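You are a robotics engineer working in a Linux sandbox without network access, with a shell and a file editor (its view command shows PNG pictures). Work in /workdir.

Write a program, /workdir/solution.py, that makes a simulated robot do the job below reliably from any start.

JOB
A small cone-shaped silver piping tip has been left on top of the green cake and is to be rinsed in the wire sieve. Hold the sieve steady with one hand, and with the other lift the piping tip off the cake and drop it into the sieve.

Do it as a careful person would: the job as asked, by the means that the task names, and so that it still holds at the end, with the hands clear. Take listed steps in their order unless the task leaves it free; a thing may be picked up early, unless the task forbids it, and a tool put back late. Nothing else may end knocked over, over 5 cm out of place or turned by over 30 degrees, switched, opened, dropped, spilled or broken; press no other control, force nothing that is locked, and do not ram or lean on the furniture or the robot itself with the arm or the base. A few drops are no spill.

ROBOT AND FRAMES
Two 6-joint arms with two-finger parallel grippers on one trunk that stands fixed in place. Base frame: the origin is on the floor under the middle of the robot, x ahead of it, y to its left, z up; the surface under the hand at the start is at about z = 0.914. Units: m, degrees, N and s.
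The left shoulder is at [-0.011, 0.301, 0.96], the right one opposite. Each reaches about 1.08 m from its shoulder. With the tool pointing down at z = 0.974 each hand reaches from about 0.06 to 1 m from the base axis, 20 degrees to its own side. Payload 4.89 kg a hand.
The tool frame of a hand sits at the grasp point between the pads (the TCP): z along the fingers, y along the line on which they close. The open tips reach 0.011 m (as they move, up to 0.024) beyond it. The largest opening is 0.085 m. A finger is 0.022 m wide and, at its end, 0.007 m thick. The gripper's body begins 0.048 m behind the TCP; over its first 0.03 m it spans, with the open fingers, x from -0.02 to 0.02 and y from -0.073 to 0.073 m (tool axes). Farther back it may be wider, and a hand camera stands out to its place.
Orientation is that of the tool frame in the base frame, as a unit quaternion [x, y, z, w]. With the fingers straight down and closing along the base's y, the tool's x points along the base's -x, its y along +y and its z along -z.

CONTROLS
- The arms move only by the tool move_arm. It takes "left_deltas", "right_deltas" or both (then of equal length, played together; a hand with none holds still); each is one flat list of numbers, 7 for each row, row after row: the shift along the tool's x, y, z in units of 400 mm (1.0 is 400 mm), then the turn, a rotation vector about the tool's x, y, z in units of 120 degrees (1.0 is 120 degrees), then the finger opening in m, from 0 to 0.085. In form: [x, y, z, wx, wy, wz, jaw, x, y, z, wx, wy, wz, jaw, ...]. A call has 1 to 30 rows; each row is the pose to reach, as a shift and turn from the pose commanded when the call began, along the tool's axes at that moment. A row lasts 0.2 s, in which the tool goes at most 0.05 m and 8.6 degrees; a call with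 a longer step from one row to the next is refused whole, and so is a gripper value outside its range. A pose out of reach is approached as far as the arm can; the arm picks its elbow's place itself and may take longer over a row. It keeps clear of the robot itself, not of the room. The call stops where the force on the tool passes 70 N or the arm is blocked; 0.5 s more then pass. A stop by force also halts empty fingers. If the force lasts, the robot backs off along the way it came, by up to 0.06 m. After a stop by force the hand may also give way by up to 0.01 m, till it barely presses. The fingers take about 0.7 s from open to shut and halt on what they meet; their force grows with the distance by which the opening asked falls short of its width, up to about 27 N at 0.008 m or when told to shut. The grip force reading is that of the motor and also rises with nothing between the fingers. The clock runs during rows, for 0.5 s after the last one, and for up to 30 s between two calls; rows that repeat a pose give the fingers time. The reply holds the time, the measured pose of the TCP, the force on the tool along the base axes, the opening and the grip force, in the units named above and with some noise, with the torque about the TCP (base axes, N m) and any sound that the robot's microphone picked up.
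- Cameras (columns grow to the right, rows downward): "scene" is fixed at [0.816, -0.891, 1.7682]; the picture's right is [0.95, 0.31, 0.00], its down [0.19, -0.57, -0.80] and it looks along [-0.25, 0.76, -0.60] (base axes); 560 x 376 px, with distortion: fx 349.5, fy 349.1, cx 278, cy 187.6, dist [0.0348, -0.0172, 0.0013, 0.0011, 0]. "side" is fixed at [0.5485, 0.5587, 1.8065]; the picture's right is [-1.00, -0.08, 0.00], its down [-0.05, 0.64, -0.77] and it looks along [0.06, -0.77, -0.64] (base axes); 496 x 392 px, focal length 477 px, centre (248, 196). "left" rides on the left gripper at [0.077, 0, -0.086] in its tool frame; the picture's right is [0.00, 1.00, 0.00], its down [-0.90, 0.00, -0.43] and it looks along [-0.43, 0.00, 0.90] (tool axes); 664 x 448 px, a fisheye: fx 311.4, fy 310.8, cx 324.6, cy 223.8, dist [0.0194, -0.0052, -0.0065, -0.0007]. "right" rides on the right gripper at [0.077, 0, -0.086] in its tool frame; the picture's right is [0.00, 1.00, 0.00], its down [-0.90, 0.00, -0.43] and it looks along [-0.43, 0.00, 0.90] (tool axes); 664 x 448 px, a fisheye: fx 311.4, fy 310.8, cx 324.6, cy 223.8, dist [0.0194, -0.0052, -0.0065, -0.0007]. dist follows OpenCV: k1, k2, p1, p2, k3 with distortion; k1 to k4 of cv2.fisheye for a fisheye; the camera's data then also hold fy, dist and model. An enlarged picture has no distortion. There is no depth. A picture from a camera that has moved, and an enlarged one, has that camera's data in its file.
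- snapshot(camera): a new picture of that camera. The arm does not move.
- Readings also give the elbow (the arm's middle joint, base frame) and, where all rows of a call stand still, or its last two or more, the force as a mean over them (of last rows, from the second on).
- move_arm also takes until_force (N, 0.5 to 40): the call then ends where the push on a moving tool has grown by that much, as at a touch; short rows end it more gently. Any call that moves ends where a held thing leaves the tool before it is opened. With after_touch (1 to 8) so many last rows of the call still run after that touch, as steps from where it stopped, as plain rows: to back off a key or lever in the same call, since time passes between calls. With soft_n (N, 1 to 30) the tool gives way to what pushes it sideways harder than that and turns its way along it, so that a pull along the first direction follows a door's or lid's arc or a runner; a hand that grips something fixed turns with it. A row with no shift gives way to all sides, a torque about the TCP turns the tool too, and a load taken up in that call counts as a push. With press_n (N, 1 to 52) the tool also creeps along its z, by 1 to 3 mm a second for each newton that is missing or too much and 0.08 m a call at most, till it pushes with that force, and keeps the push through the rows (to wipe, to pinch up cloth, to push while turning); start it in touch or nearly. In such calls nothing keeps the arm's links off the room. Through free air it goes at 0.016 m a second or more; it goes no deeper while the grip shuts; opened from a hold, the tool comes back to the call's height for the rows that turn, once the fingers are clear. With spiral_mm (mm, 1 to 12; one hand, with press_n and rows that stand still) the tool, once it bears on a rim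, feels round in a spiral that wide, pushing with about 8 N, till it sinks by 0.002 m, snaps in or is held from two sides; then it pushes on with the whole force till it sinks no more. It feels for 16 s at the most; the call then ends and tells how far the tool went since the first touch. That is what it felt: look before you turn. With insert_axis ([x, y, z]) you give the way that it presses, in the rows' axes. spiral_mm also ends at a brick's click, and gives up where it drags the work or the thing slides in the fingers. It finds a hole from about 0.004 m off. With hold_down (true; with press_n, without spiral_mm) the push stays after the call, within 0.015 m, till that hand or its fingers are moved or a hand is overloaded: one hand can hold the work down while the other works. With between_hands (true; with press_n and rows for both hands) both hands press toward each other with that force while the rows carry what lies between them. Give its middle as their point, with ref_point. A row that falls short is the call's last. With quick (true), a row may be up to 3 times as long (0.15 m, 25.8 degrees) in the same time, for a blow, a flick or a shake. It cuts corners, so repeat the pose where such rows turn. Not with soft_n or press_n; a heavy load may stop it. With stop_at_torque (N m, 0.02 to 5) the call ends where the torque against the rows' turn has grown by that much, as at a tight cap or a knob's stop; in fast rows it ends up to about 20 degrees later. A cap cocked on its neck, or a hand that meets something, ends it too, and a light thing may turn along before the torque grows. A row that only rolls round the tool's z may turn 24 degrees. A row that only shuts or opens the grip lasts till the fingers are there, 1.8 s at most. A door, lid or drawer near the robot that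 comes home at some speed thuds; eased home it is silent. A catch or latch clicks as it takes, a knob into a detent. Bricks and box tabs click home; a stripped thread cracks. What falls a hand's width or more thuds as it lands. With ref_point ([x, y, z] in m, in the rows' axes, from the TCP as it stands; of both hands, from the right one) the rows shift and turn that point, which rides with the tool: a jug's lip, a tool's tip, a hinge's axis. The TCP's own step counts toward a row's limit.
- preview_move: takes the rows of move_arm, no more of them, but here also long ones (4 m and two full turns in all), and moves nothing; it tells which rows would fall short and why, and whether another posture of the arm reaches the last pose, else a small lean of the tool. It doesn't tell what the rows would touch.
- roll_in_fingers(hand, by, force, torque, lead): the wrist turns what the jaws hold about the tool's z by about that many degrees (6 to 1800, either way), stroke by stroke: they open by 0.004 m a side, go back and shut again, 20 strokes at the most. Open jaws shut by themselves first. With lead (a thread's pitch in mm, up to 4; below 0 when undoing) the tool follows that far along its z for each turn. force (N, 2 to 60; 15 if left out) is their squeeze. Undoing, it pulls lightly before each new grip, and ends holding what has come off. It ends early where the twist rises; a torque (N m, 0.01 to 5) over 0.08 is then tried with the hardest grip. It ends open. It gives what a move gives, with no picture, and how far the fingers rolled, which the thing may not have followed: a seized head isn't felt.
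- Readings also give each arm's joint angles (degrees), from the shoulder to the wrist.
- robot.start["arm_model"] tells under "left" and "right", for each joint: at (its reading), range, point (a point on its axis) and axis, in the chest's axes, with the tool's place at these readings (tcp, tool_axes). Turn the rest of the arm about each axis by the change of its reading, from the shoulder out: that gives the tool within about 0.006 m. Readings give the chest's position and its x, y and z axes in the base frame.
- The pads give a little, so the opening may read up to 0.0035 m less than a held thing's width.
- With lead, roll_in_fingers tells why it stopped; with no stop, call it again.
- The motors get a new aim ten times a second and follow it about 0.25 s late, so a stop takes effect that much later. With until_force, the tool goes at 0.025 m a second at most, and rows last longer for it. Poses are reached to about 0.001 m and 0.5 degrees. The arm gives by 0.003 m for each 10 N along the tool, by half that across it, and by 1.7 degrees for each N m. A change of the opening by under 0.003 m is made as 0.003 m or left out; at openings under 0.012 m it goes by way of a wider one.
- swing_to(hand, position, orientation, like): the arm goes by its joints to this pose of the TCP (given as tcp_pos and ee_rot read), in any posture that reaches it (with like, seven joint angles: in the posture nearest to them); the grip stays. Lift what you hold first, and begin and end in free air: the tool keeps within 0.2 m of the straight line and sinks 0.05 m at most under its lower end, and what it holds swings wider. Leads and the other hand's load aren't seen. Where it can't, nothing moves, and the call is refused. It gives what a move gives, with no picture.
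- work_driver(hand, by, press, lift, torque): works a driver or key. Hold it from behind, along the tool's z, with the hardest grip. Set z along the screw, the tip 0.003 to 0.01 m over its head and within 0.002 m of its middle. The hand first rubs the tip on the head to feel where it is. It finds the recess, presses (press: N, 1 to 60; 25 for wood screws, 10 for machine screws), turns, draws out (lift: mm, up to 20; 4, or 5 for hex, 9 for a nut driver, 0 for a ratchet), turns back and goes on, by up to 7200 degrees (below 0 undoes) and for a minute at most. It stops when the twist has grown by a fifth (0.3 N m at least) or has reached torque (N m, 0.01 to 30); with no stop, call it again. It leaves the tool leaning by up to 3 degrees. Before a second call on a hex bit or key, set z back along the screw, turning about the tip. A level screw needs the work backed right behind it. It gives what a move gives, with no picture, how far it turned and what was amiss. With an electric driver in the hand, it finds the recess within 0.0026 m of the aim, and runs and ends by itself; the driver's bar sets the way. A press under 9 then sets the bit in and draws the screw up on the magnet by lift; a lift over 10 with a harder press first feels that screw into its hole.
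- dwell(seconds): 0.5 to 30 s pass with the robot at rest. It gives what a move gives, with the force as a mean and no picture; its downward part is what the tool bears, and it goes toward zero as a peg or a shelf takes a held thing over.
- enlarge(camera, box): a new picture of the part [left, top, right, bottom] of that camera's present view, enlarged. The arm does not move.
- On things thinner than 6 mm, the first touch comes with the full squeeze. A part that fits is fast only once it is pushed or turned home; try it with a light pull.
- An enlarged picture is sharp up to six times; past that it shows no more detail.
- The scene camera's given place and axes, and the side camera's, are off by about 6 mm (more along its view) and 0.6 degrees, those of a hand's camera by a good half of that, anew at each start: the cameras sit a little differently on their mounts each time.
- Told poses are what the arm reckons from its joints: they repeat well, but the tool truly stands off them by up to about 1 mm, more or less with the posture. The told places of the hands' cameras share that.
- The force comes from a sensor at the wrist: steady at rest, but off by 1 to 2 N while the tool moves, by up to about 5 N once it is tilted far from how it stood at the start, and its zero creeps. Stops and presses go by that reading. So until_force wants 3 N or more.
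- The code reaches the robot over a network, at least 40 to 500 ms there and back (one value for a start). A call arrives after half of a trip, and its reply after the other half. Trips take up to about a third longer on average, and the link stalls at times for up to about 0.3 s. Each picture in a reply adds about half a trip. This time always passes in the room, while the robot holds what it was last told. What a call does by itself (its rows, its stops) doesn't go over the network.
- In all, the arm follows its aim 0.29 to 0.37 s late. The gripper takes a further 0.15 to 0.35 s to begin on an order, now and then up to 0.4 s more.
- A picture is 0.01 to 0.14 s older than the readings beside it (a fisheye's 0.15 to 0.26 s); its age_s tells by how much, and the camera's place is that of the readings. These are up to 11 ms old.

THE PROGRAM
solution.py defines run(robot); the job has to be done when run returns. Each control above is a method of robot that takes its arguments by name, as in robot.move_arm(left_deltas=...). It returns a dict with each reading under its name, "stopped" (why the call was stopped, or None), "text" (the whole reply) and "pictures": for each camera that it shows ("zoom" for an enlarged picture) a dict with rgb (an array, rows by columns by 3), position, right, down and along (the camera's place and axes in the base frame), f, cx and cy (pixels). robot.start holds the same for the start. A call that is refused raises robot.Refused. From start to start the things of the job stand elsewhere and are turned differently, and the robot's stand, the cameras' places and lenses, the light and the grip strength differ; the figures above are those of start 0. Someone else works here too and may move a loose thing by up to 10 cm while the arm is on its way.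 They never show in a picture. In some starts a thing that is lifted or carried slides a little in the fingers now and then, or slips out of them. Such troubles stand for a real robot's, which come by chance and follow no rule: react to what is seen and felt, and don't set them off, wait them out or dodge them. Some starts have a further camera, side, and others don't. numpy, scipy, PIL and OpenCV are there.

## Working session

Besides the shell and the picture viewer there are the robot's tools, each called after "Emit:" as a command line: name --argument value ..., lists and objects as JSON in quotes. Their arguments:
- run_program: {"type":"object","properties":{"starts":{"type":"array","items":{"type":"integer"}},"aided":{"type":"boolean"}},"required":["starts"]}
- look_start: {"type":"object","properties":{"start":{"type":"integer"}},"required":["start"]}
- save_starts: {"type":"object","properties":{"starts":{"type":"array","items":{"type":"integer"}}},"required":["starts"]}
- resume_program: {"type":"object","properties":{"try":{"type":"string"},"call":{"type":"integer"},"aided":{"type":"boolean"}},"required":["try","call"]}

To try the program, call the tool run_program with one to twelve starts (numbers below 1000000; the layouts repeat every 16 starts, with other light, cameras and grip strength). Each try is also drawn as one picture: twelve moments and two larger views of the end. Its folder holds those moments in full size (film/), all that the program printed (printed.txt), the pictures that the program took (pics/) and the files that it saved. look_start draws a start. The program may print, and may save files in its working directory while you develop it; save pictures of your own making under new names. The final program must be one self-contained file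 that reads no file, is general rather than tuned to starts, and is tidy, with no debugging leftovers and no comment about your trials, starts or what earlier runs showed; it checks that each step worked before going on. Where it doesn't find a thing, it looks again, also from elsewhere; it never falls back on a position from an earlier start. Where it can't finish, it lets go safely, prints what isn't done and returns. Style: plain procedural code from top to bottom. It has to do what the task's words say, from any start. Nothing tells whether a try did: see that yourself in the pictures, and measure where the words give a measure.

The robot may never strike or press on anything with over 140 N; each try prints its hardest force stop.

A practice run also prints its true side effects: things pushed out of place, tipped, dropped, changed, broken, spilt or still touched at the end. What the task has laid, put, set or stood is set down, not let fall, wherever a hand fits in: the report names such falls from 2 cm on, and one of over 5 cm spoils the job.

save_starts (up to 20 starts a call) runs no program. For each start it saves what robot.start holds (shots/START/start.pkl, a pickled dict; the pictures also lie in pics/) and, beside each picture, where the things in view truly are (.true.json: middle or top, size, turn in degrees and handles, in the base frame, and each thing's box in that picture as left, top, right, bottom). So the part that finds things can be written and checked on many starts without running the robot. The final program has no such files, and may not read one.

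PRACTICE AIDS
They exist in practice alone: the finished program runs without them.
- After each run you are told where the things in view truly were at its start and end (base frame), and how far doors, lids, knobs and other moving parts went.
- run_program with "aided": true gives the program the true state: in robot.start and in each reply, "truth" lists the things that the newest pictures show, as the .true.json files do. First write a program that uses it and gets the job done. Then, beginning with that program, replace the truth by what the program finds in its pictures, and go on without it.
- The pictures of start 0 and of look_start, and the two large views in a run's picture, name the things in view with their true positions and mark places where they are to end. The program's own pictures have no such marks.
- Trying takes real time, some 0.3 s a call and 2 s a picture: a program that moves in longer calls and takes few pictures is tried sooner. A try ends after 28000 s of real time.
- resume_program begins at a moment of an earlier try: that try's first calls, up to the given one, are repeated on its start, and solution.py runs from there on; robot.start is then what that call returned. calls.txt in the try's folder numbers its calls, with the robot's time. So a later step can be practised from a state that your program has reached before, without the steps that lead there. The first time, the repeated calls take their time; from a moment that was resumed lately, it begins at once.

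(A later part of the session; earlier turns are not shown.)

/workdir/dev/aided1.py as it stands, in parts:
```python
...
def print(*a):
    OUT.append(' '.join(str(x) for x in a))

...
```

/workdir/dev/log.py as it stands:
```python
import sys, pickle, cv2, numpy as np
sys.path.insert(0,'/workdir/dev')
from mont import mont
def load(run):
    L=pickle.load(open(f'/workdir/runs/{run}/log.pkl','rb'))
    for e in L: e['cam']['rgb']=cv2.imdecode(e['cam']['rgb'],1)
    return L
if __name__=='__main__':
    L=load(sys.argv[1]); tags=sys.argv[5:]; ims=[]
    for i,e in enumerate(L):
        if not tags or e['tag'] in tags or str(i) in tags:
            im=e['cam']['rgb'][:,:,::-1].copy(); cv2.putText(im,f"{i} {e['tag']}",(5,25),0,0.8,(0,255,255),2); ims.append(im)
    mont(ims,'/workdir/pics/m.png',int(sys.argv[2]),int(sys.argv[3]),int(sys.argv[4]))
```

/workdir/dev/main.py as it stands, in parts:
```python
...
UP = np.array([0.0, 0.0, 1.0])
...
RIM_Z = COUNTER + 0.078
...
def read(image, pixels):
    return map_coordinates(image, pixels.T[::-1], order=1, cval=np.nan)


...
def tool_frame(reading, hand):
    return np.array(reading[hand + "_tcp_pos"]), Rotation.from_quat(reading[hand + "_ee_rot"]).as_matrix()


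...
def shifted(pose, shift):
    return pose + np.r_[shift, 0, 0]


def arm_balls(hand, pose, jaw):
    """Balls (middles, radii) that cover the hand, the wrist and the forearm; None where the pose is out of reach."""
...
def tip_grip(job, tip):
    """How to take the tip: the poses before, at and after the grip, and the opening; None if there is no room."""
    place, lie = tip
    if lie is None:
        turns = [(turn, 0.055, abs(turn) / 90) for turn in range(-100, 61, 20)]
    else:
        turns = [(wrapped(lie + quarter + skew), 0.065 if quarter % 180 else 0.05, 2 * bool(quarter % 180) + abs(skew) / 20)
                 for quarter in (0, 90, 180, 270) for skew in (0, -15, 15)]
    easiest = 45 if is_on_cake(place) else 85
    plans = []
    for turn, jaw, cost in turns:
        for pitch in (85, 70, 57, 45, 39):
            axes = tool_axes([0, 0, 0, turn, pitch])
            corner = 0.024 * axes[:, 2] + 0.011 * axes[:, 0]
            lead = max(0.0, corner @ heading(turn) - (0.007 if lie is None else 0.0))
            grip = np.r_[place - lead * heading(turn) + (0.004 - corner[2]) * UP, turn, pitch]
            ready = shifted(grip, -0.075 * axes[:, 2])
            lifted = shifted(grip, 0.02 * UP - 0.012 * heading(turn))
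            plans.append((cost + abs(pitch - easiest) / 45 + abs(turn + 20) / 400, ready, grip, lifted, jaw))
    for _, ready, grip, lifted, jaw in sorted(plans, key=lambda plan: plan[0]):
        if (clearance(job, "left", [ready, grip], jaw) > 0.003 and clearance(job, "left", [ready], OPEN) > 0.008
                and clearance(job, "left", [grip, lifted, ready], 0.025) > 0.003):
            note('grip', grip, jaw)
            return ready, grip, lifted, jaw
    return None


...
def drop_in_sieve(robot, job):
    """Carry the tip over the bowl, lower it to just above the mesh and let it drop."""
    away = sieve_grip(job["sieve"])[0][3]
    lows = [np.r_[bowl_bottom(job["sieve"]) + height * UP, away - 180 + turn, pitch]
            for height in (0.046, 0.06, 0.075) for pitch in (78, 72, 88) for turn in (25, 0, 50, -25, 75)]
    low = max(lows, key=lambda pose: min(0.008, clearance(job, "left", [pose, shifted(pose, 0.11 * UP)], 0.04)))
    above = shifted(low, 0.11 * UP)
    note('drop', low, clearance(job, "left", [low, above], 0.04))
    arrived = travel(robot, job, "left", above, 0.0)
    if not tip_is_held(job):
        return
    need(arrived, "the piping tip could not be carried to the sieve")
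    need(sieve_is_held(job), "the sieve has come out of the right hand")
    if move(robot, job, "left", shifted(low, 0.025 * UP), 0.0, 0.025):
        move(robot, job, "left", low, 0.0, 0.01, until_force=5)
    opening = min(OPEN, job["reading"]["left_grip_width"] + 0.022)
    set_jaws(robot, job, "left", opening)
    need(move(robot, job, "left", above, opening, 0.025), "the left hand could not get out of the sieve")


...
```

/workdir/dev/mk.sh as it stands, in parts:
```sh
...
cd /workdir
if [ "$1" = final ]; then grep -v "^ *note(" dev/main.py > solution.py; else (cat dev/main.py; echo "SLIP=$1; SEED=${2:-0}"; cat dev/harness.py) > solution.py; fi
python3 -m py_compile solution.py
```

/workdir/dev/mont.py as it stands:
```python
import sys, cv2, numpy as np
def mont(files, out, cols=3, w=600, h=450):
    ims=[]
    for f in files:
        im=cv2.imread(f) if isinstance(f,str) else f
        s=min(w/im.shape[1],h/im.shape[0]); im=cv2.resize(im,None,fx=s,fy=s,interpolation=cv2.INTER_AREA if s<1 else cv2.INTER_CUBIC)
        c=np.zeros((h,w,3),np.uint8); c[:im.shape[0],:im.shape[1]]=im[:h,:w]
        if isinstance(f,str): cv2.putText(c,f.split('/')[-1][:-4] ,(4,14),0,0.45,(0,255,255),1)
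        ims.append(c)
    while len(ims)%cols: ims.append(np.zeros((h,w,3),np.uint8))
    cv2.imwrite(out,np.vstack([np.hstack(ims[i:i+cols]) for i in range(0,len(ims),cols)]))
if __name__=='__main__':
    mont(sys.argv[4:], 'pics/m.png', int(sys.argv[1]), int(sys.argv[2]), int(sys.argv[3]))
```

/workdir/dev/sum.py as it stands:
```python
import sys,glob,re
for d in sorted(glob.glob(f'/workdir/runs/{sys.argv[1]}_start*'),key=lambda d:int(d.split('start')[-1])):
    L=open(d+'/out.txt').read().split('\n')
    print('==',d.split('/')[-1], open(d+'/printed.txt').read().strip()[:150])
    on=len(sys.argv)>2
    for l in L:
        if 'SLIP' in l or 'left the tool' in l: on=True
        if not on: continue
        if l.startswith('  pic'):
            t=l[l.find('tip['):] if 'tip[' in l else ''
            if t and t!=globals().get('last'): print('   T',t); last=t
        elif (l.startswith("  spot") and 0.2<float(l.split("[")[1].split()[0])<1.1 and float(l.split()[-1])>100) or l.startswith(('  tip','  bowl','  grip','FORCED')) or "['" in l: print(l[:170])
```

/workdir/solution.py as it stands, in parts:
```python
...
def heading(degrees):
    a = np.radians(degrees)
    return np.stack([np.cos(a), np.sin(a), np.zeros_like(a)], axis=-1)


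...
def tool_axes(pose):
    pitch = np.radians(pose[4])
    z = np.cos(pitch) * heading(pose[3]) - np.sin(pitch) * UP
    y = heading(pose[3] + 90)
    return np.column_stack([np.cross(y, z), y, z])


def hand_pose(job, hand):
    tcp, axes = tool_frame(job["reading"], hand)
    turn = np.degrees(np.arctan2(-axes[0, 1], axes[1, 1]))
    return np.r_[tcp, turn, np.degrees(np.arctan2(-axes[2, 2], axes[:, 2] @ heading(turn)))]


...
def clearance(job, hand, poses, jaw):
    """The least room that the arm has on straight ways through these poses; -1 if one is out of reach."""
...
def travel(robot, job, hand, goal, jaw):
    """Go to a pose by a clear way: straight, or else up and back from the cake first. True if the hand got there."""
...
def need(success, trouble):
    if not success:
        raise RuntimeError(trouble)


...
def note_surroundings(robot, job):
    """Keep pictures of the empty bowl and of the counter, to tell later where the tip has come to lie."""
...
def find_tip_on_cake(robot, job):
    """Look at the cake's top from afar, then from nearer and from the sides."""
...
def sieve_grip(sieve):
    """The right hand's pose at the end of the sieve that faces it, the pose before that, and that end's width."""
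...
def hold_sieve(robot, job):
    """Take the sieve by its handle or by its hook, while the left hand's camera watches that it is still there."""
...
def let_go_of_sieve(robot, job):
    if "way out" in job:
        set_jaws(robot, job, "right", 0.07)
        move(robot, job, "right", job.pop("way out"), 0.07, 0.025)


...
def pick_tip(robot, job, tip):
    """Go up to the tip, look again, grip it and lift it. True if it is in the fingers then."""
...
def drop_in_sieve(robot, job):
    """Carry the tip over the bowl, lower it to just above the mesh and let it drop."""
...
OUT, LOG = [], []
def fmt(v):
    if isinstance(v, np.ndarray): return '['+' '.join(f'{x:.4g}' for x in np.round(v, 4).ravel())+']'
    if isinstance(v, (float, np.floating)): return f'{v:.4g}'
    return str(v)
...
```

Emit:
run_program --starts '[5,7,8,9,10,11,12,13]' --aided true

```text
start 5: the program ran to its end; ended at 112 s after 61 calls; force stops 0; side effects: tip is still touched; picture: runs/009_start5/film.png
truly, at the start (base frame, m): sieve middle [0.469, -0.136, 0.96], turned 89.0 degrees; large star piping tip middle [0.815, 0.08, 1.218], turned 19.0 degrees
truly, at the end (base frame, m): sieve middle [0.469, -0.136, 0.96], turned 89.0 degrees; blue icing smoother middle [0.635, -0.459, 0.915], turned -87.0 degrees; green cake middle [0.835, 0.103, 1.122], turned -90.0 degrees; small gold pearl middle [0.655, -0.264, 0.922], turned -90.0 degrees; small gold pearl middle [0.66, -0.272, 0.922], turned -90.0 degrees; small gold pearl middle [0.658, -0.252, 0.922], turned -90.0 degrees; small gold pearl middle [0.662, -0.259, 0.922], turned -90.0 degrees; small gold pearl middle [0.668, -0.269, 0.922], turned -90.0 degrees; small gold pearl middle [0.671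, -0.261, 0.922], turned -90.0 degrees; small gold pearl middle [0.677, -0.27, 0.922], turned -90.0 degrees; small gold pearl middle [0.666, -0.243, 0.922], turned -90.0 degrees; white pearl dish middle [0.665, -0.24, 0.924], turned -90.0 degrees; small gold pearl middle [0.675, -0.253, 0.922], turned -90.0 degrees; small gold pearl middle [0.679, -0.26, 0.922], turned -90.0 degrees; small gold pearl middle [0.684, -0.267, 0.922], turned -90.0 degrees; small gold pearl middle [0.676, -0.24, 0.922], turned -90.0 degrees
truly, parts that move: turntable platter turns from 0 (shut) to 360 (open) degrees: 0 at the start, 0 to 0.1 on the way, 0.1 at the end
Not done: the piping tip is not known to be in the sieve, because the piping tip was not found.

start 7: the program ran to its end; ended at 129 s after 76 calls; force stops 0; side effects: none; picture: runs/009_start7/film.png
truly, at the start (base frame, m): sieve middle [0.516, -0.037, 0.96], turned 86.0 degrees; large star piping tip middle [0.823, 0.151, 1.218], turned -95.0 degrees
truly, at the end (base frame, m): sieve middle [0.516, -0.037, 0.96], turned 86.0 degrees; large star piping tip middle [0.509, -0.079, 0.928], turned 30.0 degrees; blue icing smoother middle [0.685, -0.359, 0.915], turned -87.0 degrees; small gold pearl middle [0.705, -0.164, 0.922], turned -90.0 degrees; small gold pearl middle [0.708, -0.152, 0.922], turned -90.0 degrees; small gold pearl middle [0.718, -0.169, 0.922], turned -90.0 degrees; small gold pearl middle [0.721, -0.161, 0.922], turned -90.0 degrees; small gold pearl middle [0.727, -0.17, 0.922], turned -90.0 degrees; white pearl dish middle [0.715, -0.14, 0.924], turned -90.0 degrees; small gold pearl middle [0.729, -0.16, 0.922], turned -90.0 degrees; small gold pearl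 middle [0.734, -0.167, 0.922], turned -90.0 degrees; small gold pearl middle [0.726, -0.14, 0.922], turned -90.0 degrees; pink icing comb middle [0.68, 0.1, 0.915], turned -90.0 degrees; large gold pearl middle [0.802, -0.251, 0.925], turned -90.0 degrees; large gold pearl middle [0.812, -0.227, 0.925], turned -90.0 degrees; large gold pearl middle [0.813, -0.243, 0.925], turned -90.0 degrees
truly, parts that move: turntable platter turns from 0 (shut) to 360 (open) degrees: 0 at the start, -0.3 to 0 on the way, -0.3 at the end
Done: the piping tip lies in the sieve.

start 8: the program ran to its end; ended at 110 s after 72 calls; force stops 0; side effects: none; picture: runs/009_start8/film.png
truly, at the start (base frame, m): sieve middle [0.464, -0.024, 0.96], turned -93.0 degrees; large star piping tip middle [0.829, 0.173, 1.218], turned 131.0 degrees
truly, at the end (base frame, m): sieve middle [0.465, -0.024, 0.96], turned -93.0 degrees; large star piping tip middle [0.468, 0.014, 0.929], turned 9.0 degrees; small gold pearl middle [0.658, -0.252, 0.922], turned -90.0 degrees; small gold pearl middle [0.655, -0.264, 0.922], turned -90.0 degrees; white pearl dish middle [0.665, -0.24, 0.924], turned -90.0 degrees; small gold pearl middle [0.666, -0.243, 0.922], turned -90.0 degrees; small gold pearl middle [0.662, -0.259, 0.922], turned -90.0 degrees; small gold pearl middle [0.666, -0.252, 0.922], turned -90.0 degrees; small gold pearl middle [0.676, -0.24, 0.922], turned -90.0 degrees; small gold pearl middle [0.675, -0.253, 0.922], turned -90.0 degrees; small gold pearl middle [0.681, -0.247, 0.922], turned -90.0 degrees; small gold pearl middle [0.687, -0.241, 0.922], turned -90.0 degrees; small gold pearl middle [0.688, -0.251, 0.922], turned -90.0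 degrees; small gold pearl middle [0.695, -0.245, 0.922], turned -90.0 degrees; pink icing comb middle [0.63, 0.0, 0.915], turned -90.0 degrees; blue icing smoother middle [0.635, -0.459, 0.915], turned -87.0 degrees
truly, parts that move: turntable platter turns from 0 (shut) to 360 (open) degrees: 0 at the start, 0 to 0 on the way, 0 at the end; wooden paint brush bristles turns from 0 (shut) to 55 (open) degrees: 0.3 at the start, 0.3 to 0.3 on the way, 0.3 at the end
Done: the piping tip lies in the sieve.

start 9: the program ran to its end; ended at 186 s after 99 calls; force stops 0; side effects: none; picture: runs/009_start9/film.png
truly, at the start (base frame, m): sieve middle [0.536, -0.137, 0.96], turned 93.0 degrees; large star piping tip middle [0.887, 0.206, 1.218], turned 47.0 degrees
truly, at the end (base frame, m): sieve middle [0.538, -0.136, 0.96], turned 93.0 degrees; large star piping tip middle [0.557, -0.18, 0.925], turned 45.0 degrees; blue icing smoother middle [0.735, -0.409, 0.915], turned -87.0 degrees; small gold pearl middle [0.758, -0.202, 0.922], turned -90.0 degrees; small gold pearl middle [0.777, -0.22, 0.922], turned -90.0 degrees; small gold pearl middle [0.779, -0.21, 0.922], turned -90.0 degrees; white pearl dish middle [0.765, -0.19, 0.924], turned -90.0 degrees; large gold pearl middle [0.852, -0.301, 0.925], turned -90.0 degrees; large gold pearl middle [0.863, -0.293, 0.925], turned -90.0 degrees; large gold pearl middle [0.862, -0.277, 0.925], turned -90.0 degrees; grey pearl dish middle [0.865, -0.295, 0.924], turned -90.0 degrees; large gold pearl middle [0.871, -0.305, 0.925], turned -90.0 degrees; pink icing comb middle [0.73, 0.05, 0.915], turned -90.0 degrees; large gold pearl middle [0.877, -0.287, 0.925], turned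 -90.0 degrees; large gold pearl middle [0.875, -0.273, 0.925], turned -90.0 degrees; large gold pearl middle [0.885, -0.299, 0.925], turned -90.0 degrees
truly, parts that move: turntable platter turns from 0 (shut) to 360 (open) degrees: 0 at the start, 0 to 0.1 on the way, 0.1 at the end
Done: the piping tip lies in the sieve.

start 10: the program ran to its end; ended at 97 s after 61 calls; force stops 0; side effects: none; picture: runs/009_start10/film.png
truly, at the start (base frame, m): sieve middle [0.515, -0.17, 0.96], turned 87.0 degrees; large star piping tip middle [0.818, 0.213, 1.218], turned 114.0 degrees
truly, at the end (base frame, m): sieve middle [0.515, -0.17, 0.96], turned 87.0 degrees; large star piping tip middle [0.905, 0.353, 0.924], turned 135.0 degrees; blue icing smoother middle [0.685, -0.359, 0.915], turned -87.0 degrees; green cake middle [0.885, 0.203, 1.122], turned -90.0 degrees; cake board middle [0.882, 0.201, 1.045], turned -90.0 degrees; turntable platter middle [0.881, 0.195, 1.037], turned to -0.0 degrees (shut 0.0, open 360.0); small gold pearl middle [0.718, -0.169, 0.922], turned -90.0 degrees; small gold pearl middle [0.712, -0.159, 0.922], turned -90.0 degrees; small gold pearl middle [0.727, -0.17, 0.922], turned -90.0 degrees; small gold pearl middle [0.708, -0.152, 0.922], turned -90.0 degrees; small gold pearl middle [0.721, -0.161, 0.922], turned -90.0 degrees; small gold pearl middle [0.716, -0.152, 0.922], turned -90.0 degrees; small gold pearl middle [0.734, -0.167, 0.922], turned -90.0 degrees; small gold pearl middle [0.729, -0.16, 0.922], turned -90.0 degrees; small gold pearl middle [0.725, -0.153, 0.922], turned -90.0 degrees; small gold pearl middle [0.716, -0.143, 0.922], turned -90.0 degrees
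truly, parts that move: turntable platter turns from 0 (shut) to 360 (open) degrees: 0 at the start, 0 to 0 on the way, -0 at the end
Not done: the piping tip is not known to be in the sieve, because the piping tip was not found.

start 11: the program ran to its end; ended at 143 s after 91 calls; force stops 0; side effects: none; picture: runs/009_start11/film.png
truly, at the start (base frame, m): sieve middle [0.574, -0.106, 0.96], turned -91.0 degrees; large star piping tip middle [0.91, 0.147, 1.218], turned -47.0 degrees
truly, at the end (base frame, m): sieve middle [0.572, -0.106, 0.96], turned -92.0 degrees; large star piping tip middle [0.578, -0.072, 0.929], turned -162.0 degrees; blue icing smoother middle [0.735, -0.359, 0.915], turned -87.0 degrees; small gold pearl middle [0.756, -0.164, 0.922], turned -90.0 degrees; small gold pearl middle [0.758, -0.152, 0.922], turned -90.0 degrees; small gold pearl middle [0.768, -0.169, 0.922], turned -90.0 degrees; small gold pearl middle [0.771, -0.161, 0.922], turned -90.0 degrees; small gold pearl middle [0.777, -0.17, 0.922], turned -90.0 degrees; white pearl dish middle [0.765, -0.14, 0.924], turned -90.0 degrees; small gold pearl middle [0.775, -0.153, 0.922], turned -90.0 degrees; small gold pearl middle [0.779, -0.16, 0.922], turned -90.0 degrees; small gold pearl middle [0.784, -0.167, 0.922], turned -90.0 degrees; small gold pearl middle [0.776, -0.14, 0.922], turned -90.0 degrees; small gold pearl middle [0.788, -0.151, 0.922], turned -90.0 degrees; large gold pearl middle [0.852, -0.251, 0.925], turned -90.0 degrees; pink icing comb middle [0.73, 0.1, 0.915], turned -90.0 degrees
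truly, parts that move: turntable platter turns from 0 (shut) to 360 (open) degrees: 0 at the start, 0 to 0.1 on the way, 0.1 at the end
Done: the piping tip lies in the sieve.

start 12: the program ran to its end; ended at 115 s after 75 calls; force stops 0; side effects: none; picture: runs/009_start12/film.png
truly, at the start (base frame, m): sieve middle [0.496, -0.201, 0.96], turned 100.0 degrees; large star piping tip middle [0.849, 0.14, 1.218], turned 44.0 degrees
truly, at the end (base frame, m): sieve middle [0.497, -0.201, 0.96], turned 101.0 degrees; large star piping tip middle [0.529, -0.25, 0.926], turned -151.0 degrees; blue icing smoother middle [0.685, -0.459, 0.915], turned -87.0 degrees; small gold pearl middle [0.705, -0.264, 0.922], turned -90.0 degrees; small gold pearl middle [0.708, -0.252, 0.922], turned -90.0 degrees; small gold pearl middle [0.727, -0.27, 0.922], turned -90.0 degrees; small gold pearl middle [0.734, -0.267, 0.922], turned -90.0 degrees; small gold pearl middle [0.729, -0.26, 0.922], turned -90.0 degrees; white pearl dish middle [0.715, -0.24, 0.924], turned -90.0 degrees; small gold pearl middle [0.726, -0.24, 0.922], turned -90.0 degrees; large gold pearl middle [0.802, -0.351, 0.925], turned -90.0 degrees; large gold pearl middle [0.813, -0.343, 0.925], turned -90.0 degrees; large gold pearl middle [0.811, -0.327, 0.925], turned -90.0 degrees; grey pearl dish middle [0.815, -0.345, 0.924], turned -90.0 degrees; large gold pearl middle [0.821, -0.355, 0.925], turned -90.0 degrees; large gold pearl middle [0.827, -0.337, 0.925], turned -90.0 degrees
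truly, parts that move: turntable platter turns from 0 (shut) to 360 (open) degrees: 0 at the start, 0 to 0 on the way, 0 at the end
Done: the piping tip lies in the sieve.

start 13: the program ran to its end; ended at 82 s after 57 calls; force stops 0; side effects: none; picture: runs/009_start13/film.png
truly, at the start (base frame, m): sieve middle [0.484, -0.159, 0.96], turned 98.0 degrees; large star piping tip middle [0.815, 0.15, 1.218], turned 12.0 degrees
truly, at the end (base frame, m): sieve middle [0.484, -0.159, 0.96], turned 98.0 degrees; large star piping tip middle [0.955, -0.247, 0.935], turned 60.0 degrees; large gold pearl middle [0.825, -0.273, 0.925], turned -90.0 degrees; large gold pearl middle [0.812, -0.277, 0.925], turned -90.0 degrees; large gold pearl middle [0.827, -0.287, 0.925], turned -90.0 degrees; large gold pearl middle [0.835, -0.299, 0.925], turned -90.0 degrees; large gold pearl middle [0.813, -0.293, 0.925], turned -90.0 degrees; small gold pearl middle [0.745, -0.195, 0.922], turned -90.0 degrees; grey pearl dish middle [0.815, -0.295, 0.924], turned -90.0 degrees; large gold pearl middle [0.821, -0.305, 0.925], turned -90.0 degrees; small gold pearl middle [0.737, -0.191, 0.922], turned -90.0 degrees; small gold pearl middle [0.738, -0.201, 0.922], turned -90.0 degrees; small gold pearl middle [0.737, -0.209, 0.922], turned -90.0 degrees; large gold pearl middle [0.802, -0.301, 0.925], turned -90.0 degrees; small gold pearl middle [0.731, -0.197, 0.922], turned -90.0 degrees; small gold pearl middle [0.734, -0.217, 0.922], turned -90.0 degrees
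truly, parts that move: turntable platter turns from 0 (shut) to 360 (open) degrees: 0 at the start, -0.1 to 0 on the way, -0.1 at the end
Not done: the piping tip is not known to be in the sieve, because there is no room to grip the piping tip where it lies.
```

```bash
cd /workdir && python3 dev/sum.py 009 | cut -c1-130
```

```text
== 009_start5 Not done: the piping tip is not known to be in the sieve, because the piping tip was not found.
FORCED SLIP at [0.6602, 0.0794, 1.2458]
   T tip[0.118, -0.012, 0.149]y30.0t98
  bowl 0
== 009_start7 Done: the piping tip lies in the sieve.
FORCED SLIP at [0.6452, 0.0642, 1.1819]
   T tip[0.479, 0.121, 0.924]y138.0t98
  bowl 0
  spot left [0.4835 0.1174 0.914] 1492
  spot scene [0.4898 0.1487 0.914] 1436
  spot side [0.4801 0.1146 0.914] 763.5
  tip [0.4775 0.1161 0.914] None 0.1502 [0.4834 0.1247 0.914] -140 0.4044
  grip [0.4764 0.1188 0.9427 40 45] 0.05
  tip [0.4783 0.1214 0.914] None 0.1215 [0.4835 0.1254 0.914] -140 0.4669
  grip [0.4764 0.1195 0.9427 40 45] 0.05
   T tip[0.509, -0.079, 0.928]y30.0t97
  bowl 1359
== 009_start8 Done: the piping tip lies in the sieve.
FORCED SLIP at [0.7435, 0.1731, 1.246]
   T tip[0.776, 0.171, 1.218]y127.0t0
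  bowl 0
  spot left [1.007 -1.087 0.914] 117.3
  spot scene [0.7839 0.1709 1.197] 1098
  spot left [0.77 0.1725 1.197] 695.9
  spot side [0.7712 0.1803 1.197] 805.6
  tip [0.7727 0.1725 1.197] None 0.6934
  grip [0.7705 0.1725 1.226 0 45] 0.055
  tip [0.7739 0.1713 1.197] None 0.6208
  grip [0.7717 0.1713 1.226 0 45] 0.055
   T tip[0.468, 0.014, 0.929]y9.0t94
  bowl 1292
== 009_start9 Done: the piping tip lies in the sieve.
FORCED SLIP at [0.7272, 0.0534, 1.214]
   T tip[0.583, 0.03, 0.924]y-73.0t98
  bowl 0
  spot left [0.5796 0.0232 0.914] 1210
  spot scene [0.5914 0.0301 0.914] 570.6
  spot left [0.5932 0.0387 0.914] 1132
  spot side [0.589 0.0432 0.914] 1138
  tip [0.5743 0.0277 0.914] None 0.2429 [0.5808 0.0284 0.914] 49 0.3113
  tip [0.5737 0.0277 0.914] None 0.2037 [0.5854 0.0317 0.914] -147.5 0.4695
  grip [0.5854 0.0317 0.9429 32.5 85] 0.05
  tip [0.5775 0.0264 0.914] None 0.2075 [0.5851 0.0312 0.914] -147.5 0.5711
  grip [0.5851 0.0312 0.9429 32.5 85] 0.05
   T tip[0.557, -0.18, 0.926]y45.0t104
  bowl 1222
== 009_start10 Not done: the piping tip is not known to be in the sieve, because the piping tip was not found.
FORCED SLIP at [0.7422, 0.2139, 1.2455]
   T tip[0.905, 0.353, 0.924]y135.0t98
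  bowl 0
  spot left [0.9891 1.207 0.914] 142
== 009_start11 Done: the piping tip lies in the sieve.
FORCED SLIP at [0.8017, 0.1483, 1.2456]
   T tip[0.883, 0.148, 1.218]y-46.0t0
  bowl 0
  spot scene [0.901 0.1429 1.197] 1112
  spot left [0.855 0.1514 1.197] 305.8
  spot side [0.8809 0.1551 1.197] 966.4
  tip [0.8753 0.1492 1.197] None 0.6571
  grip [0.8732 0.1492 1.226 0 45] 0.055
  tip [0.8789 0.1492 1.197] None 0.512 [0.8835 0.1516 1.197] 1.5 0.2793
  grip [0.8767 0.1492 1.226 0 45] 0.055
   T tip[0.578, -0.072, 0.93]y-162.0t90
  bowl 1150
== 009_start12 Done: the piping tip lies in the sieve.
FORCED SLIP at [0.7522, 0.0859, 1.2465]
   T tip[0.817, 0.085, 1.218]y52.0t0
  bowl 0
  spot scene [0.8209 0.0807 1.197] 943.8
  spot left [0.8148 0.085 1.197] 881.1
  spot left [0.9195 1.047 0.914] 124.3
  spot left [0.9182 1.16 0.914] 145.1
  spot side [0.8237 0.0823 1.197] 1025
  spot side [0.2678 -0.2684 0.914] 617.7
  spot side [0.2339 -0.3489 0.914] 429.6
  spot side [0.4385 -0.2911 0.914] 133.4
  spot side [0.4607 -0.6243 0.914] 177
  tip [0.8116 0.0858 1.197] None 0.7458
  grip [0.8095 0.0858 1.226 0 45] 0.055
  tip [0.8151 0.085 1.197] None 0.6544
  grip [0.8129 0.085 1.226 0 45] 0.055
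   T tip[0.529, -0.25, 0.927]y-150.0t92
  bowl 867.8
== 009_start13 Not done: the piping tip is not known to be in the sieve, because there is no room to grip the piping tip where it 
FORCED SLIP at [0.6564, 0.0593, 1.202]
   T tip[0.955, -0.247, 0.935]y60.0t0
  bowl 0
  spot left [0.9535 -0.2468 0.914] 957.1
  spot scene [0.9535 -0.2581 0.914] 1198
  spot left [0.5261 0.7827 0.914] 3367
  spot left [0.9563 -0.2464 0.914] 894.9
  spot left [0.9305 1.131 0.914] 174.5
  spot side [0.9594 -0.2495 0.914] 1325
  tip [0.9557 -0.248 0.914] None 0.4285 [0.9782 -0.2663 0.914] 152.5 0.2708
```

```bash
cd /workdir && grep -n "pic\|SLIP" runs/009_start5/out.txt | tail -14 | cut -c1-150; python3 dev/log.py 009_start5 3 440 300 21 22 23 24 25 26; ls runs/009_start5/film | tail -3
```

```text
53:71.9 l pick_tip [0.8004, 0.0796, 1.2462] w0.0219 
54:FORCED SLIP at [0.6602, 0.0794, 1.2458]
55:78.7 l pick_tip [0.6514, 0.0794, 1.2543] w0.0 
58:  pic 21 left:run/do_job/tip_is_in_sieve eve[0.469, -0.136, 0.96]y89.0t0 tip[0.118, -0.012, 0.149]y30.0t98
59:  pic 22 zoom:do_job/tip_is_in_sieve/bowl_picture eve[0.469, -0.136, 0.96]y89.0t0 tip[0.118, -0.012, 0.149]y30.0t98
63:  pic 23 left:run/do_job/find_fallen_tip eve[0.469, -0.136, 0.96]y89.0t0 tip[0.118, -0.012, 0.149]y30.0t98
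66:  pic 24 scene:run/do_job/find_fallen_tip eve[0.469, -0.136, 0.96]y89.0t0 tip[0.118, -0.012, 0.149]y30.0t98
67:  pic 25 left:run/do_job/find_fallen_tip eve[0.469, -0.136, 0.96]y89.0t0 tip[0.118, -0.012, 0.149]y30.0t98
69:  pic 26 side:run/do_job/find_fallen_tip eve[0.469, -0.136, 0.96]y89.0t0 tip[0.118, -0.012, 0.149]y30.0t98
70:  pic 27 left:do_job/find_fallen_tip/tip_on_cake eve[0.469, -0.136, 0.96]y89.0t0 tip[0.118, -0.012, 0.149]y30.0t98
73:  pic 28 left:find_fallen_tip/find_tip_on_cake/tip_on_cake eve[0.469, -0.136, 0.96]y89.0t0 tip[0.118, -0.012, 0.149]y30.0t98
76:  pic 29 left:find_fallen_tip/find_tip_on_cake/tip_on_cake eve[0.469, -0.136, 0.96]y89.0t0
79:  pic 30 left:find_fallen_tip/find_tip_on_cake/tip_on_cake eve[0.469, -0.136, 0.96]y89.0t0
82:  pic 31 left:find_fallen_tip/find_tip_on_cake/tip_on_cake eve[0.469, -0.136, 0.96]y89.0t0
09_92s.png
10_99s.png
11_112s.png
```

View /workdir/pics/m.png

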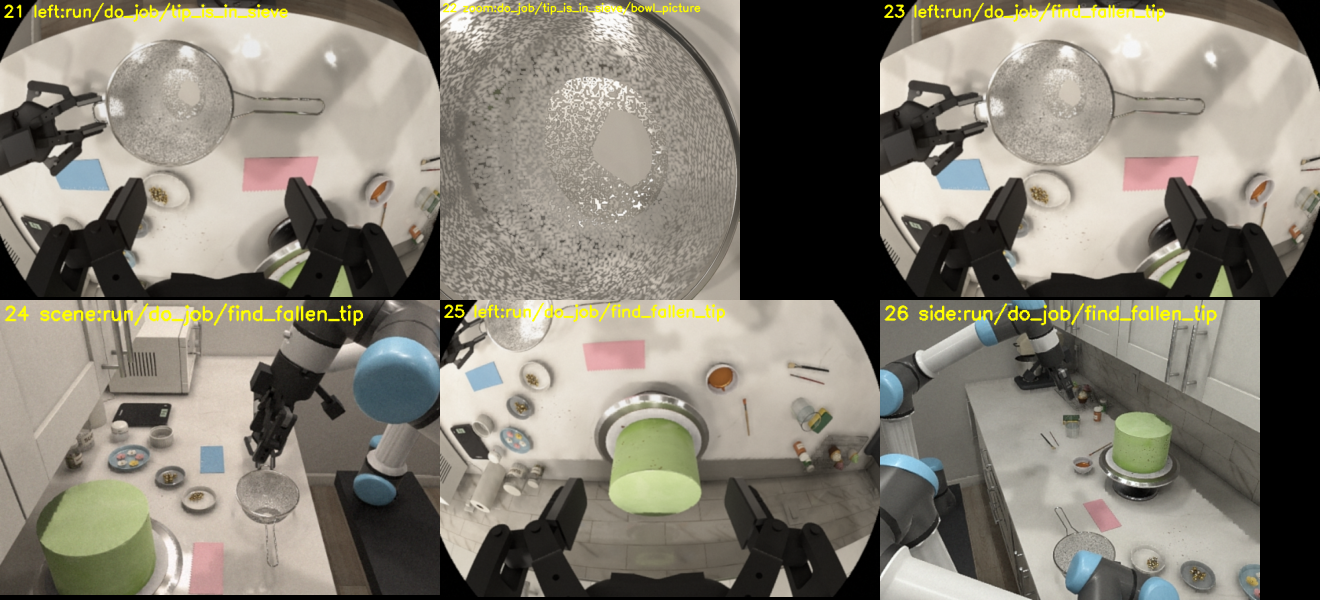

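```bash
cd /workdir && cat > dev/t14.py <<'E'
import sys,time; sys.path.insert(0,'.')
import solution as S, numpy as np
from multiprocessing import Pool
def setp(job,h,p,jaw):
    r=dict(job['reading']); r[h+'_tcp_pos']=p[:3]; r[h+'_ee_rot']=S.Rotation.from_matrix(S.tool_axes(p)).as_quat()
    if jaw is not None: r[h+'_grip_width']=jaw
    job['reading']=r
def one(seed):
    g=np.random.default_rng(seed); cake=np.array([g.choice([.835,.885,.935]),g.choice([.053,.103,.153,.203,.253]),0])
    while True:
        sv=np.array([cake[0]-g.uniform(.33,.47),cake[1]-g.uniform(.0,.46),g.choice([90,-90])+g.uniform(-22,22),6.3])
        if g.random()<0.4:
            sv[:2]+=S.heading(g.uniform(0,360))[:2]*g.uniform(.04,.1); sv[3]=g.choice([6.3,21.3])
        if np.linalg.norm(sv[:2]-cake[:2])>0.27 and sv[0]>cake[0]-0.49: break
    a=g.uniform(0,360); r=0.09*np.sqrt(g.random()); tip=cake+r*S.heading(a)+S.CAKE_TOP*S.UP
    job={'reading':{'left_grasp_force':0},'cake':cake,'sieve':sv}
    yl=np.clip(sv[1]+g.uniform(.15,.35),.05,.33); yr=min(yl-.27,-.08)-g.uniform(0,.1)
    setp(job,'left',np.array([.36+.1,yl,1.42,0,65]),.085); setp(job,'right',np.array([.34,yr,1.4,0,90]),.085)
    rec=[]
    def move(robot,job,h,goal,jaw,step=0,**k):
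        w=max(jaw,job['reading'][h+'_grip_width']) if jaw else job['reading'][h+'_grip_width']
        c=S.clearance(job,h,[S.hand_pose(job,h),goal],w); fn=sys._getframe(1); 
        while fn.f_code.co_name in('<genexpr>','travel'): fn=fn.f_back
        if fn.f_code.co_name not in('close_in_on_sieve','let_go_of_sieve') or c<-0.5: rec.append((round(c,3),h[0],fn.f_code.co_name))
        setp(job,h,goal,jaw or None); return True
    def jaws(robot,job,h,jaw):
        w=jaw or (0.022 if h=='left' else S.sieve_grip(job['sieve'])[2]); job['reading']=dict(job['reading'],**{h+'_grip_width':w,h+'_grasp_force':0 if jaw else 40}); return w
    S.move=move; S.set_jaws=jaws; S.picture=lambda *a:None; S.close_up=lambda *a:None; S.sieve_in=lambda c:sv; S.cake_in=lambda *a:cake
    S.tip_on_cake=lambda *a:(tip,None); S.tip_near=lambda *a:(tip,None)
    class R: start={'pictures':{'left':0}}
    try:
        S.hold_sieve(R,job); S.note_surroundings(R,job); t=S.find_tip_on_cake(R,job); assert S.pick_tip(R,job,t); S.drop_in_sieve(R,job)
        S.need(S.travel(R,job,'left',job['views'][0][0],.085),'back'); S.let_go_of_sieve(R,job); err=''
    except Exception as e: err=repr(e)
    m=min(rec) if rec else (1,)
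    drop=[l for l in S.OUT if l.startswith('  drop')][-1:]; S.OUT.clear()
    if err or m[0]<0.003: return f"{seed} cake{S.fmt(cake[:2])} sv{S.fmt(np.round(sv,2))} tip{S.fmt(np.round((tip-cake)[:2],3))} {m} {err[:70]}"
if __name__=='__main__':
    with Pool(2) as p: out=[o for o in p.map(one,range(int(sys.argv[1]))) if o]
    print(len(out)); print('\n'.join(out[:45]))
E
time python3 dev/t14.py 300
```

```text
47
5 cake[0.935 0.253] sv[0.46 0.04 -109.6 6.3] tip[0.086 0.027] (-1.0, 'r', 'close_in_on_sieve') RuntimeError('there is no room to grip the piping tip where it lies')
7 cake[0.935 0.203] sv[0.48 -0.15 -98.79 6.3] tip[0.082 0.003] (np.float64(0.073), 'r', 'hold_sieve') RuntimeError('there is no room to grip the piping tip where it lies')
12 cake[0.885 0.103] sv[0.4 -0.03 83.4 6.3] tip[0.066 -0.051] (np.float64(0.082), 'r', 'hold_sieve') RuntimeError('there is no room to grip the piping tip where it lies')
16 cake[0.885 0.153] sv[0.56 0.05 -84.65 6.3] tip[0.078 0.022] (np.float64(0.073), 'r', 'hold_sieve') RuntimeError('there is no room to grip the piping tip where it lies')
22 cake[0.935 0.103] sv[0.58 0.06 88.21 6.3] tip[0.049 -0.066] (np.float64(0.082), 'r', 'hold_sieve') RuntimeError('there is no room to grip the piping tip where it lies')
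32 cake[0.935 0.053] sv[0.52 -0.12 98.21 6.3] tip[0.072 -0.015] (np.float64(0.082), 'r', 'hold_sieve') RuntimeError('there is no room to grip the piping tip where it lies')
34 cake[0.835 0.053] sv[0.38 -0.06 89.3 6.3] tip[0.062 -0.058] (np.float64(0.082), 'r', 'hold_sieve') RuntimeError('there is no room to grip the piping tip where it lies')
35 cake[0.835 0.103] sv[0.35 -0.3 72.26 21.3] tip[0.032 -0.079] (1,) RuntimeError('the right hand could not get to the sieve')
41 cake[0.885 0.253] sv[0.44 -0 -74.11 21.3] tip[0.086 -0.013] (np.float64(0.08), 'r', 'hold_sieve') RuntimeError('there is no room to grip the piping tip where it lies')
50 cake[0.935 0.203] sv[0.49 -0.05 78.42 6.3] tip[0.062 0.027] (np.float64(0.082), 'r', 'hold_sieve') RuntimeError('there is no room to grip the piping tip where it lies')
53 cake[0.935 0.053] sv[0.5 -0.1 -107.4 6.3] tip[0.032 -0.068] (np.float64(0.073), 'r', 'hold_sieve') RuntimeError('there is no room to grip the piping tip where it lies')
54 cake[0.835 0.103] sv[0.43 0.07 -108.2 6.3] tip[-0.016 -0.028] (-1.0, 'r', 'close_in_on_sieve') 
59 cake[0.935 0.153] sv[0.59 0.1 -103.8 6.3] tip[0.069 0.053] (np.float64(0.073), 'r', 'hold_sieve') RuntimeError('there is no room to grip the piping tip where it lies')
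60 cake[0.835 0.103] sv[0.5 0.08 -74.02 6.3] tip[0.088 -0.018] (np.float64(0.073), 'r', 'hold_sieve') RuntimeError('there is no room to grip the piping tip where it lies')
61 cake[0.885 0.103] sv[0.45 -0.21 -92.91 6.3] tip[0.088 -0.001] (np.float64(0.073), 'r', 'hold_sieve') RuntimeError('there is no room to grip the piping tip where it lies')
74 cake[0.835 0.253] sv[0.43 -0.06 -87.15 6.3] tip[0.078 0.002] (np.float64(0.073), 'r', 'hold_sieve') RuntimeError('there is no room to grip the piping tip where it lies')
75 cake[0.885 0.103] sv[0.53 -0.2 109.1 6.3] tip[0.079 -0.039] (np.float64(0.082), 'r', 'hold_sieve') RuntimeError('there is no room to grip the piping tip where it lies')
96 cake[0.935 0.203] sv[0.5 -0.05 -88.6 6.3] tip[0.074 0.049] (np.float64(0.073), 'r', 'hold_sieve') RuntimeError('there is no room to grip the piping tip where it lies')
108 cake[0.835 0.253] sv[0.44 -0.03 -87.59 6.3] tip[0.065 0.063] (np.float64(0.073), 'r', 'hold_sieve') RuntimeError('there is no room to grip the piping tip where it lies')
110 cake[0.885 0.253] sv[0.48 -0.07 -101.5 6.3] tip[0.069 0.032] (np.float64(0.073), 'r', 'hold_sieve') RuntimeError('there is no room to grip the piping tip where it lies')
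116 cake[0.835 0.053] sv[0.38 -0.39 -89.66 6.3] tip[-0.021 0.063] (1,) RuntimeError('the right hand could not get to the sieve')
126 cake[0.835 0.053] sv[0.41 -0.07 -106.6 21.3] tip[-0.031 -0.006] (-1.0, 'r', 'close_in_on_sieve') 
127 cake[0.885 0.053] sv[0.53 -0.08 -98.07 6.3] tip[0.079 -0.02] (np.float64(0.073), 'r', 'hold_sieve') RuntimeError('there is no room to grip the piping tip where it lies')
128 cake[0.935 0.203] sv[0.54 0 71.51 6.3] tip[0.073 -0.04] (np.float64(0.082), 'r', 'hold_sieve') RuntimeError('there is no room to grip the piping tip where it lies')
130 cake[0.935 0.153] sv[0.59 0.01 -78.85 6.3] tip[0.064 0.004] (np.float64(0.073), 'r', 'hold_sieve') RuntimeError('there is no room to grip the piping tip where it lies')
151 cake[0.935 0.153] sv[0.55 -0.17 88.78 6.3] tip[0.086 0.004] (np.float64(0.082), 'r', 'hold_sieve') RuntimeError('there is no room to grip the piping tip where it lies')
156 cake[0.935 0.053] sv[0.6 0.01 79.25 6.3] tip[0.07 -0.032] (np.float64(0.082), 'r', 'hold_sieve') RuntimeError('there is no room to grip the piping tip where it lies')
157 cake[0.835 0.103] sv[0.38 -0.08 82.55 6.3] tip[0.075 0.014] (np.float64(0.082), 'r', 'hold_sieve') RuntimeError('there is no room to grip the piping tip where it lies')
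165 cake[0.885 0.153] sv[0.55 -0.14 105.8 21.3] tip[0.088 -0.001] (np.float64(0.081), 'r', 'hold_sieve') RuntimeError('there is no room to grip the piping tip where it lies')
167 cake[0.935 0.053] sv[0.45 -0.15 -76.96 6.3] tip[0.044 -0.024] (np.float64(0.073), 'r', 'hold_sieve') RuntimeError('there is no room to grip the piping tip where it lies')
174 cake[0.885 0.253] sv[0.44 -0.17 -107 6.3] tip[0.084 -0.016] (np.float64(0.073), 'r', 'hold_sieve') RuntimeError('there is no room to grip the piping tip where it lies')
196 cake[0.835 0.253] sv[0.5 -0.05 72.91 21.3] tip[0.072 0.051] (np.float64(0.081), 'r', 'hold_sieve') RuntimeError('there is no room to grip the piping tip where it lies')
204 cake[0.935 0.153] sv[0.54 -0.11 -111.5 6.3] tip[0.077 -0.014] (np.float64(0.073), 'r', 'hold_sieve') RuntimeError('there is no room to grip the piping tip where it lies')
210 cake[0.835 0.203] sv[0.41 0.01 -111.3 6.3] tip[-0.052 0.032] (-1.0, 'r', 'close_in_on_sieve') 
211 cake[0.835 0.153] sv[0.45 0.06 -97.72 6.3] tip[0.061 -0.029] (np.float64(0.073), 'r', 'hold_sieve') RuntimeError('there is no room to grip the piping tip where it lies')
228 cake[0.885 0.203] sv[0.41 0.03 101 6.3] tip[0.069 0.056] (np.float64(0.082), 'r', 'hold_sieve') RuntimeError('there is no room to grip the piping tip where it lies')
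230 cake[0.885 0.053] sv[0.48 -0.37 85.65 6.3] tip[0.085 -0.006] (np.float64(0.082), 'r', 'hold_sieve') RuntimeError('there is no room to grip the piping tip where it lies')
233 cake[0.835 0.053] sv[0.42 0 -105.5 6.3] tip[0.055 0.005] (-1.0, 'r', 'close_in_on_sieve') 
239 cake[0.935 0.053] sv[0.55 -0.24 -72.81 6.3] tip[0.066 -0.026] (np.float64(0.073), 'r', 'hold_sieve') RuntimeError('there is no room to grip the piping tip where it lies')
243 cake[0.935 0.153] sv[0.5 -0.17 108.9 6.3] tip[0.066 -0.024] (np.float64(0.082), 'r', 'hold_sieve') RuntimeError('there is no room to grip the piping tip where it lies')
246 cake[0.935 0.103] sv[0.61 -0.34 101.8 21.3] tip[0.026 0.027] (np.float64(0.006), 'l', 'pick_tip') RuntimeError('the piping tip could not be carried to the sieve')
254 cake[0.835 0.153] sv[0.43 -0.19 93.48 6.3] tip[0.061 -0.049] (np.float64(0.082), 'r', 'hold_sieve') RuntimeError('there is no room to grip the piping tip where it lies')
255 cake[0.835 0.253] sv[0.44 -0.11 -85.72 6.3] tip[0.057 0.066] (np.float64(0.073), 'r', 'hold_sieve') RuntimeError('there is no room to grip the piping tip where it lies')
264 cake[0.835 0.103] sv[0.36 -0.11 -89.13 6.3] tip[0.066 -0.05] (np.float64(0.073), 'r', 'hold_sieve') RuntimeError('there is no room to grip the piping tip where it lies')
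274 cake[0.885 0.253] sv[0.52 0.04 93.06 6.3] tip[0.073 0.023] (np.float64(0.082), 'r', 'hold_sieve') RuntimeError('there is no room to grip the piping tip where it lies')
real	3m12.931s
user	5m58.726s
sys	0m0.091s
```

```bash
cd /workdir && python3 - <<'E'
p='dev/main.py'; s=open(p).read()
def rep(a,b):
    global s
    assert s.count(a)==1,(s.count(a),a); s=s.replace(a,b)
rep('''    plans = []
    for turn, jaw, cost in turns:
        for pitch in (85, 70, 57, 45, 39):
''','''    pitches = [(85, 0.004), (70, 0.004), (57, 0.004), (45, 0.004), (39, 0.004)]
    if lie is None:
        pitches += [(33, 0.018), (29, 0.027)]  # flat enough to reach in under the cupboard, so higher for the camera's sake
    plans = []
    for turn, jaw, cost in turns:
        for pitch, height in pitches:
''')
rep("(0.004 - corner[2]) * UP","(height - corner[2]) * UP")
rep("plans.append((cost + abs(pitch - easiest) / 45 + abs(turn + 20) / 400,","plans.append((cost + abs(pitch - easiest) / 45 + 40 * height + abs(turn + 20) / 400,")
rep('''            for height in (0.046, 0.06, 0.075) for pitch in (78, 72, 88) for turn in (25, 0, 50, -25, 75)]
    low = max(lows, key=lambda pose: min(0.008, clearance(job, "left", [pose, shifted(pose, 0.11 * UP)], 0.04)))
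    above = shifted(low, 0.11 * UP)
''','''            for height in (0.046, 0.06, 0.075, 0.1) for pitch in (78, 72, 88, 60) for turn in (25, 0, 50, -25, 75)]
    ways = [(low, np.r_[low[:2], RIM_Z + 0.078, low[3:]]) for low in lows]
    low, above = max(ways, key=lambda way: min(0.008, clearance(job, "left", way, 0.04)))
''')
open(p,'w').write(s)
open('solution.py','w').write(s+'''
def note(*a): pass
def run(robot):
    job={'reading':robot.start}
    for sv in ([0.46,0.04,-109.6],[.35,-.3,72],[.43,.07,-108],[.38,-.39,-90],[.41,-.07,-107],[.41,.01,-111],[.36,-.2,-105],[.36,-.3,105],[.36,0,-105],[.36,-.15,75]):
        g,r,_=sieve_grip(np.array(sv+[6.3]))
        tcp,axes=tool_frame(robot.start,'right'); rows=[]
        for pose in (r,g):
            rows+=[*(axes.T@(pose[:3]-tcp)/0.4),*(Rotation.from_matrix(axes.T@tool_axes(pose)).as_rotvec(degrees=True)/120),0.07]
        print(sv,[arm_balls('right',p,.07) is not None for p in (r,g)],robot.preview_move(right_deltas=[float(v) for v in rows])['text'][:300])
    print([(j['at'],j['range']) for j in robot.start['arm_model']['right']['joints']] if 'joints' in robot.start['arm_model']['right'] else robot.start['arm_model']['right'])
''')
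E
```

```text
(no output)
```

Emit:
run_program --starts '[0]' --aided true

```text
start 0: the program ran to its end; ended at 2 s after 10 calls; force stops 0; side effects: none; picture: runs/010_start0/film.png
truly, at the start (base frame, m): sieve middle [0.476, -0.314, 0.96], turned -95.0 degrees; large star piping tip middle [0.819, 0.083, 1.218], turned 45.0 degrees
truly, at the end (base frame, m): sieve middle [0.476, -0.314, 0.96], turned -95.0 degrees; large star piping tip middle [0.819, 0.083, 1.218], turned 45.0 degrees
[0.46, 0.04, -109.6] [True, False] every row is in reach
[0.35, -0.3, 72] [True, True] every row is in reach
[0.43, 0.07, -108] [True, False] every row is in reach
[0.38, -0.39, -90] [False, False] every row is in reach
[0.41, -0.07, -107] [True, False] every row is in reach
[0.41, 0.01, -111] [True, False] every row is in reach
[0.36, -0.2, -105] [True, True] right hand would fall short: row 2 (row 2: the arm would meet the robot's body; short by 0.031 m and 0.0 degrees; no clear posture reaches the last pose from here; it does with the tool turned by [-14.0, 4.0, 0.0] degrees about the base axes)
[0.36, -0.3, 105] [False, True] every row is in reach
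[0.36, 0, -105] [True, False] every row is in reach
[0.36, -0.15, 75] [True, True] every row is in reach
{'at': [-5.12, -14.04, 0.0, 61.6, 47.56, 89.99, -5.11], 'range': [[-170.0, 170.0], [-95.0, 112.0], [0.0, 0.0], [2.0, 164.0], [-66.0, 273.0], [-170.0, 170.0], [-175.0, 175.0]], 'point': [[0.06, -0.42, 0.0], [0.0723, -0.2826, 0.0], [0.0723, -0.2826, 0.0], [-0.0421, -0.4038, 0.4123], [0.246, -0.4296, 0.6768], [0.2574, -0.3031, 0.6768], [0.357, -0.3121, 0.5768]], 'axis': [[0.0, 0.0, 1.0], [0.0892, 0.996, 0.0], [0.0, 0.0, 0.0], [0.0892, 0.996, 0.0], [-0.0892, -0.996, 0.0], [-0.996, 0.0892, 0.0], [0.0001, 0.0002, -1.0]], 'slides': [False, False, False, False, False, False, False], 'tcp': [0.357, -0.312, 0.4348], 'tool_axes': [[-1.0, 0.0001, -0.0001], [0.0001, 1.0, 0.0002], [0.0001, 0.0002, -1.0]]}
```

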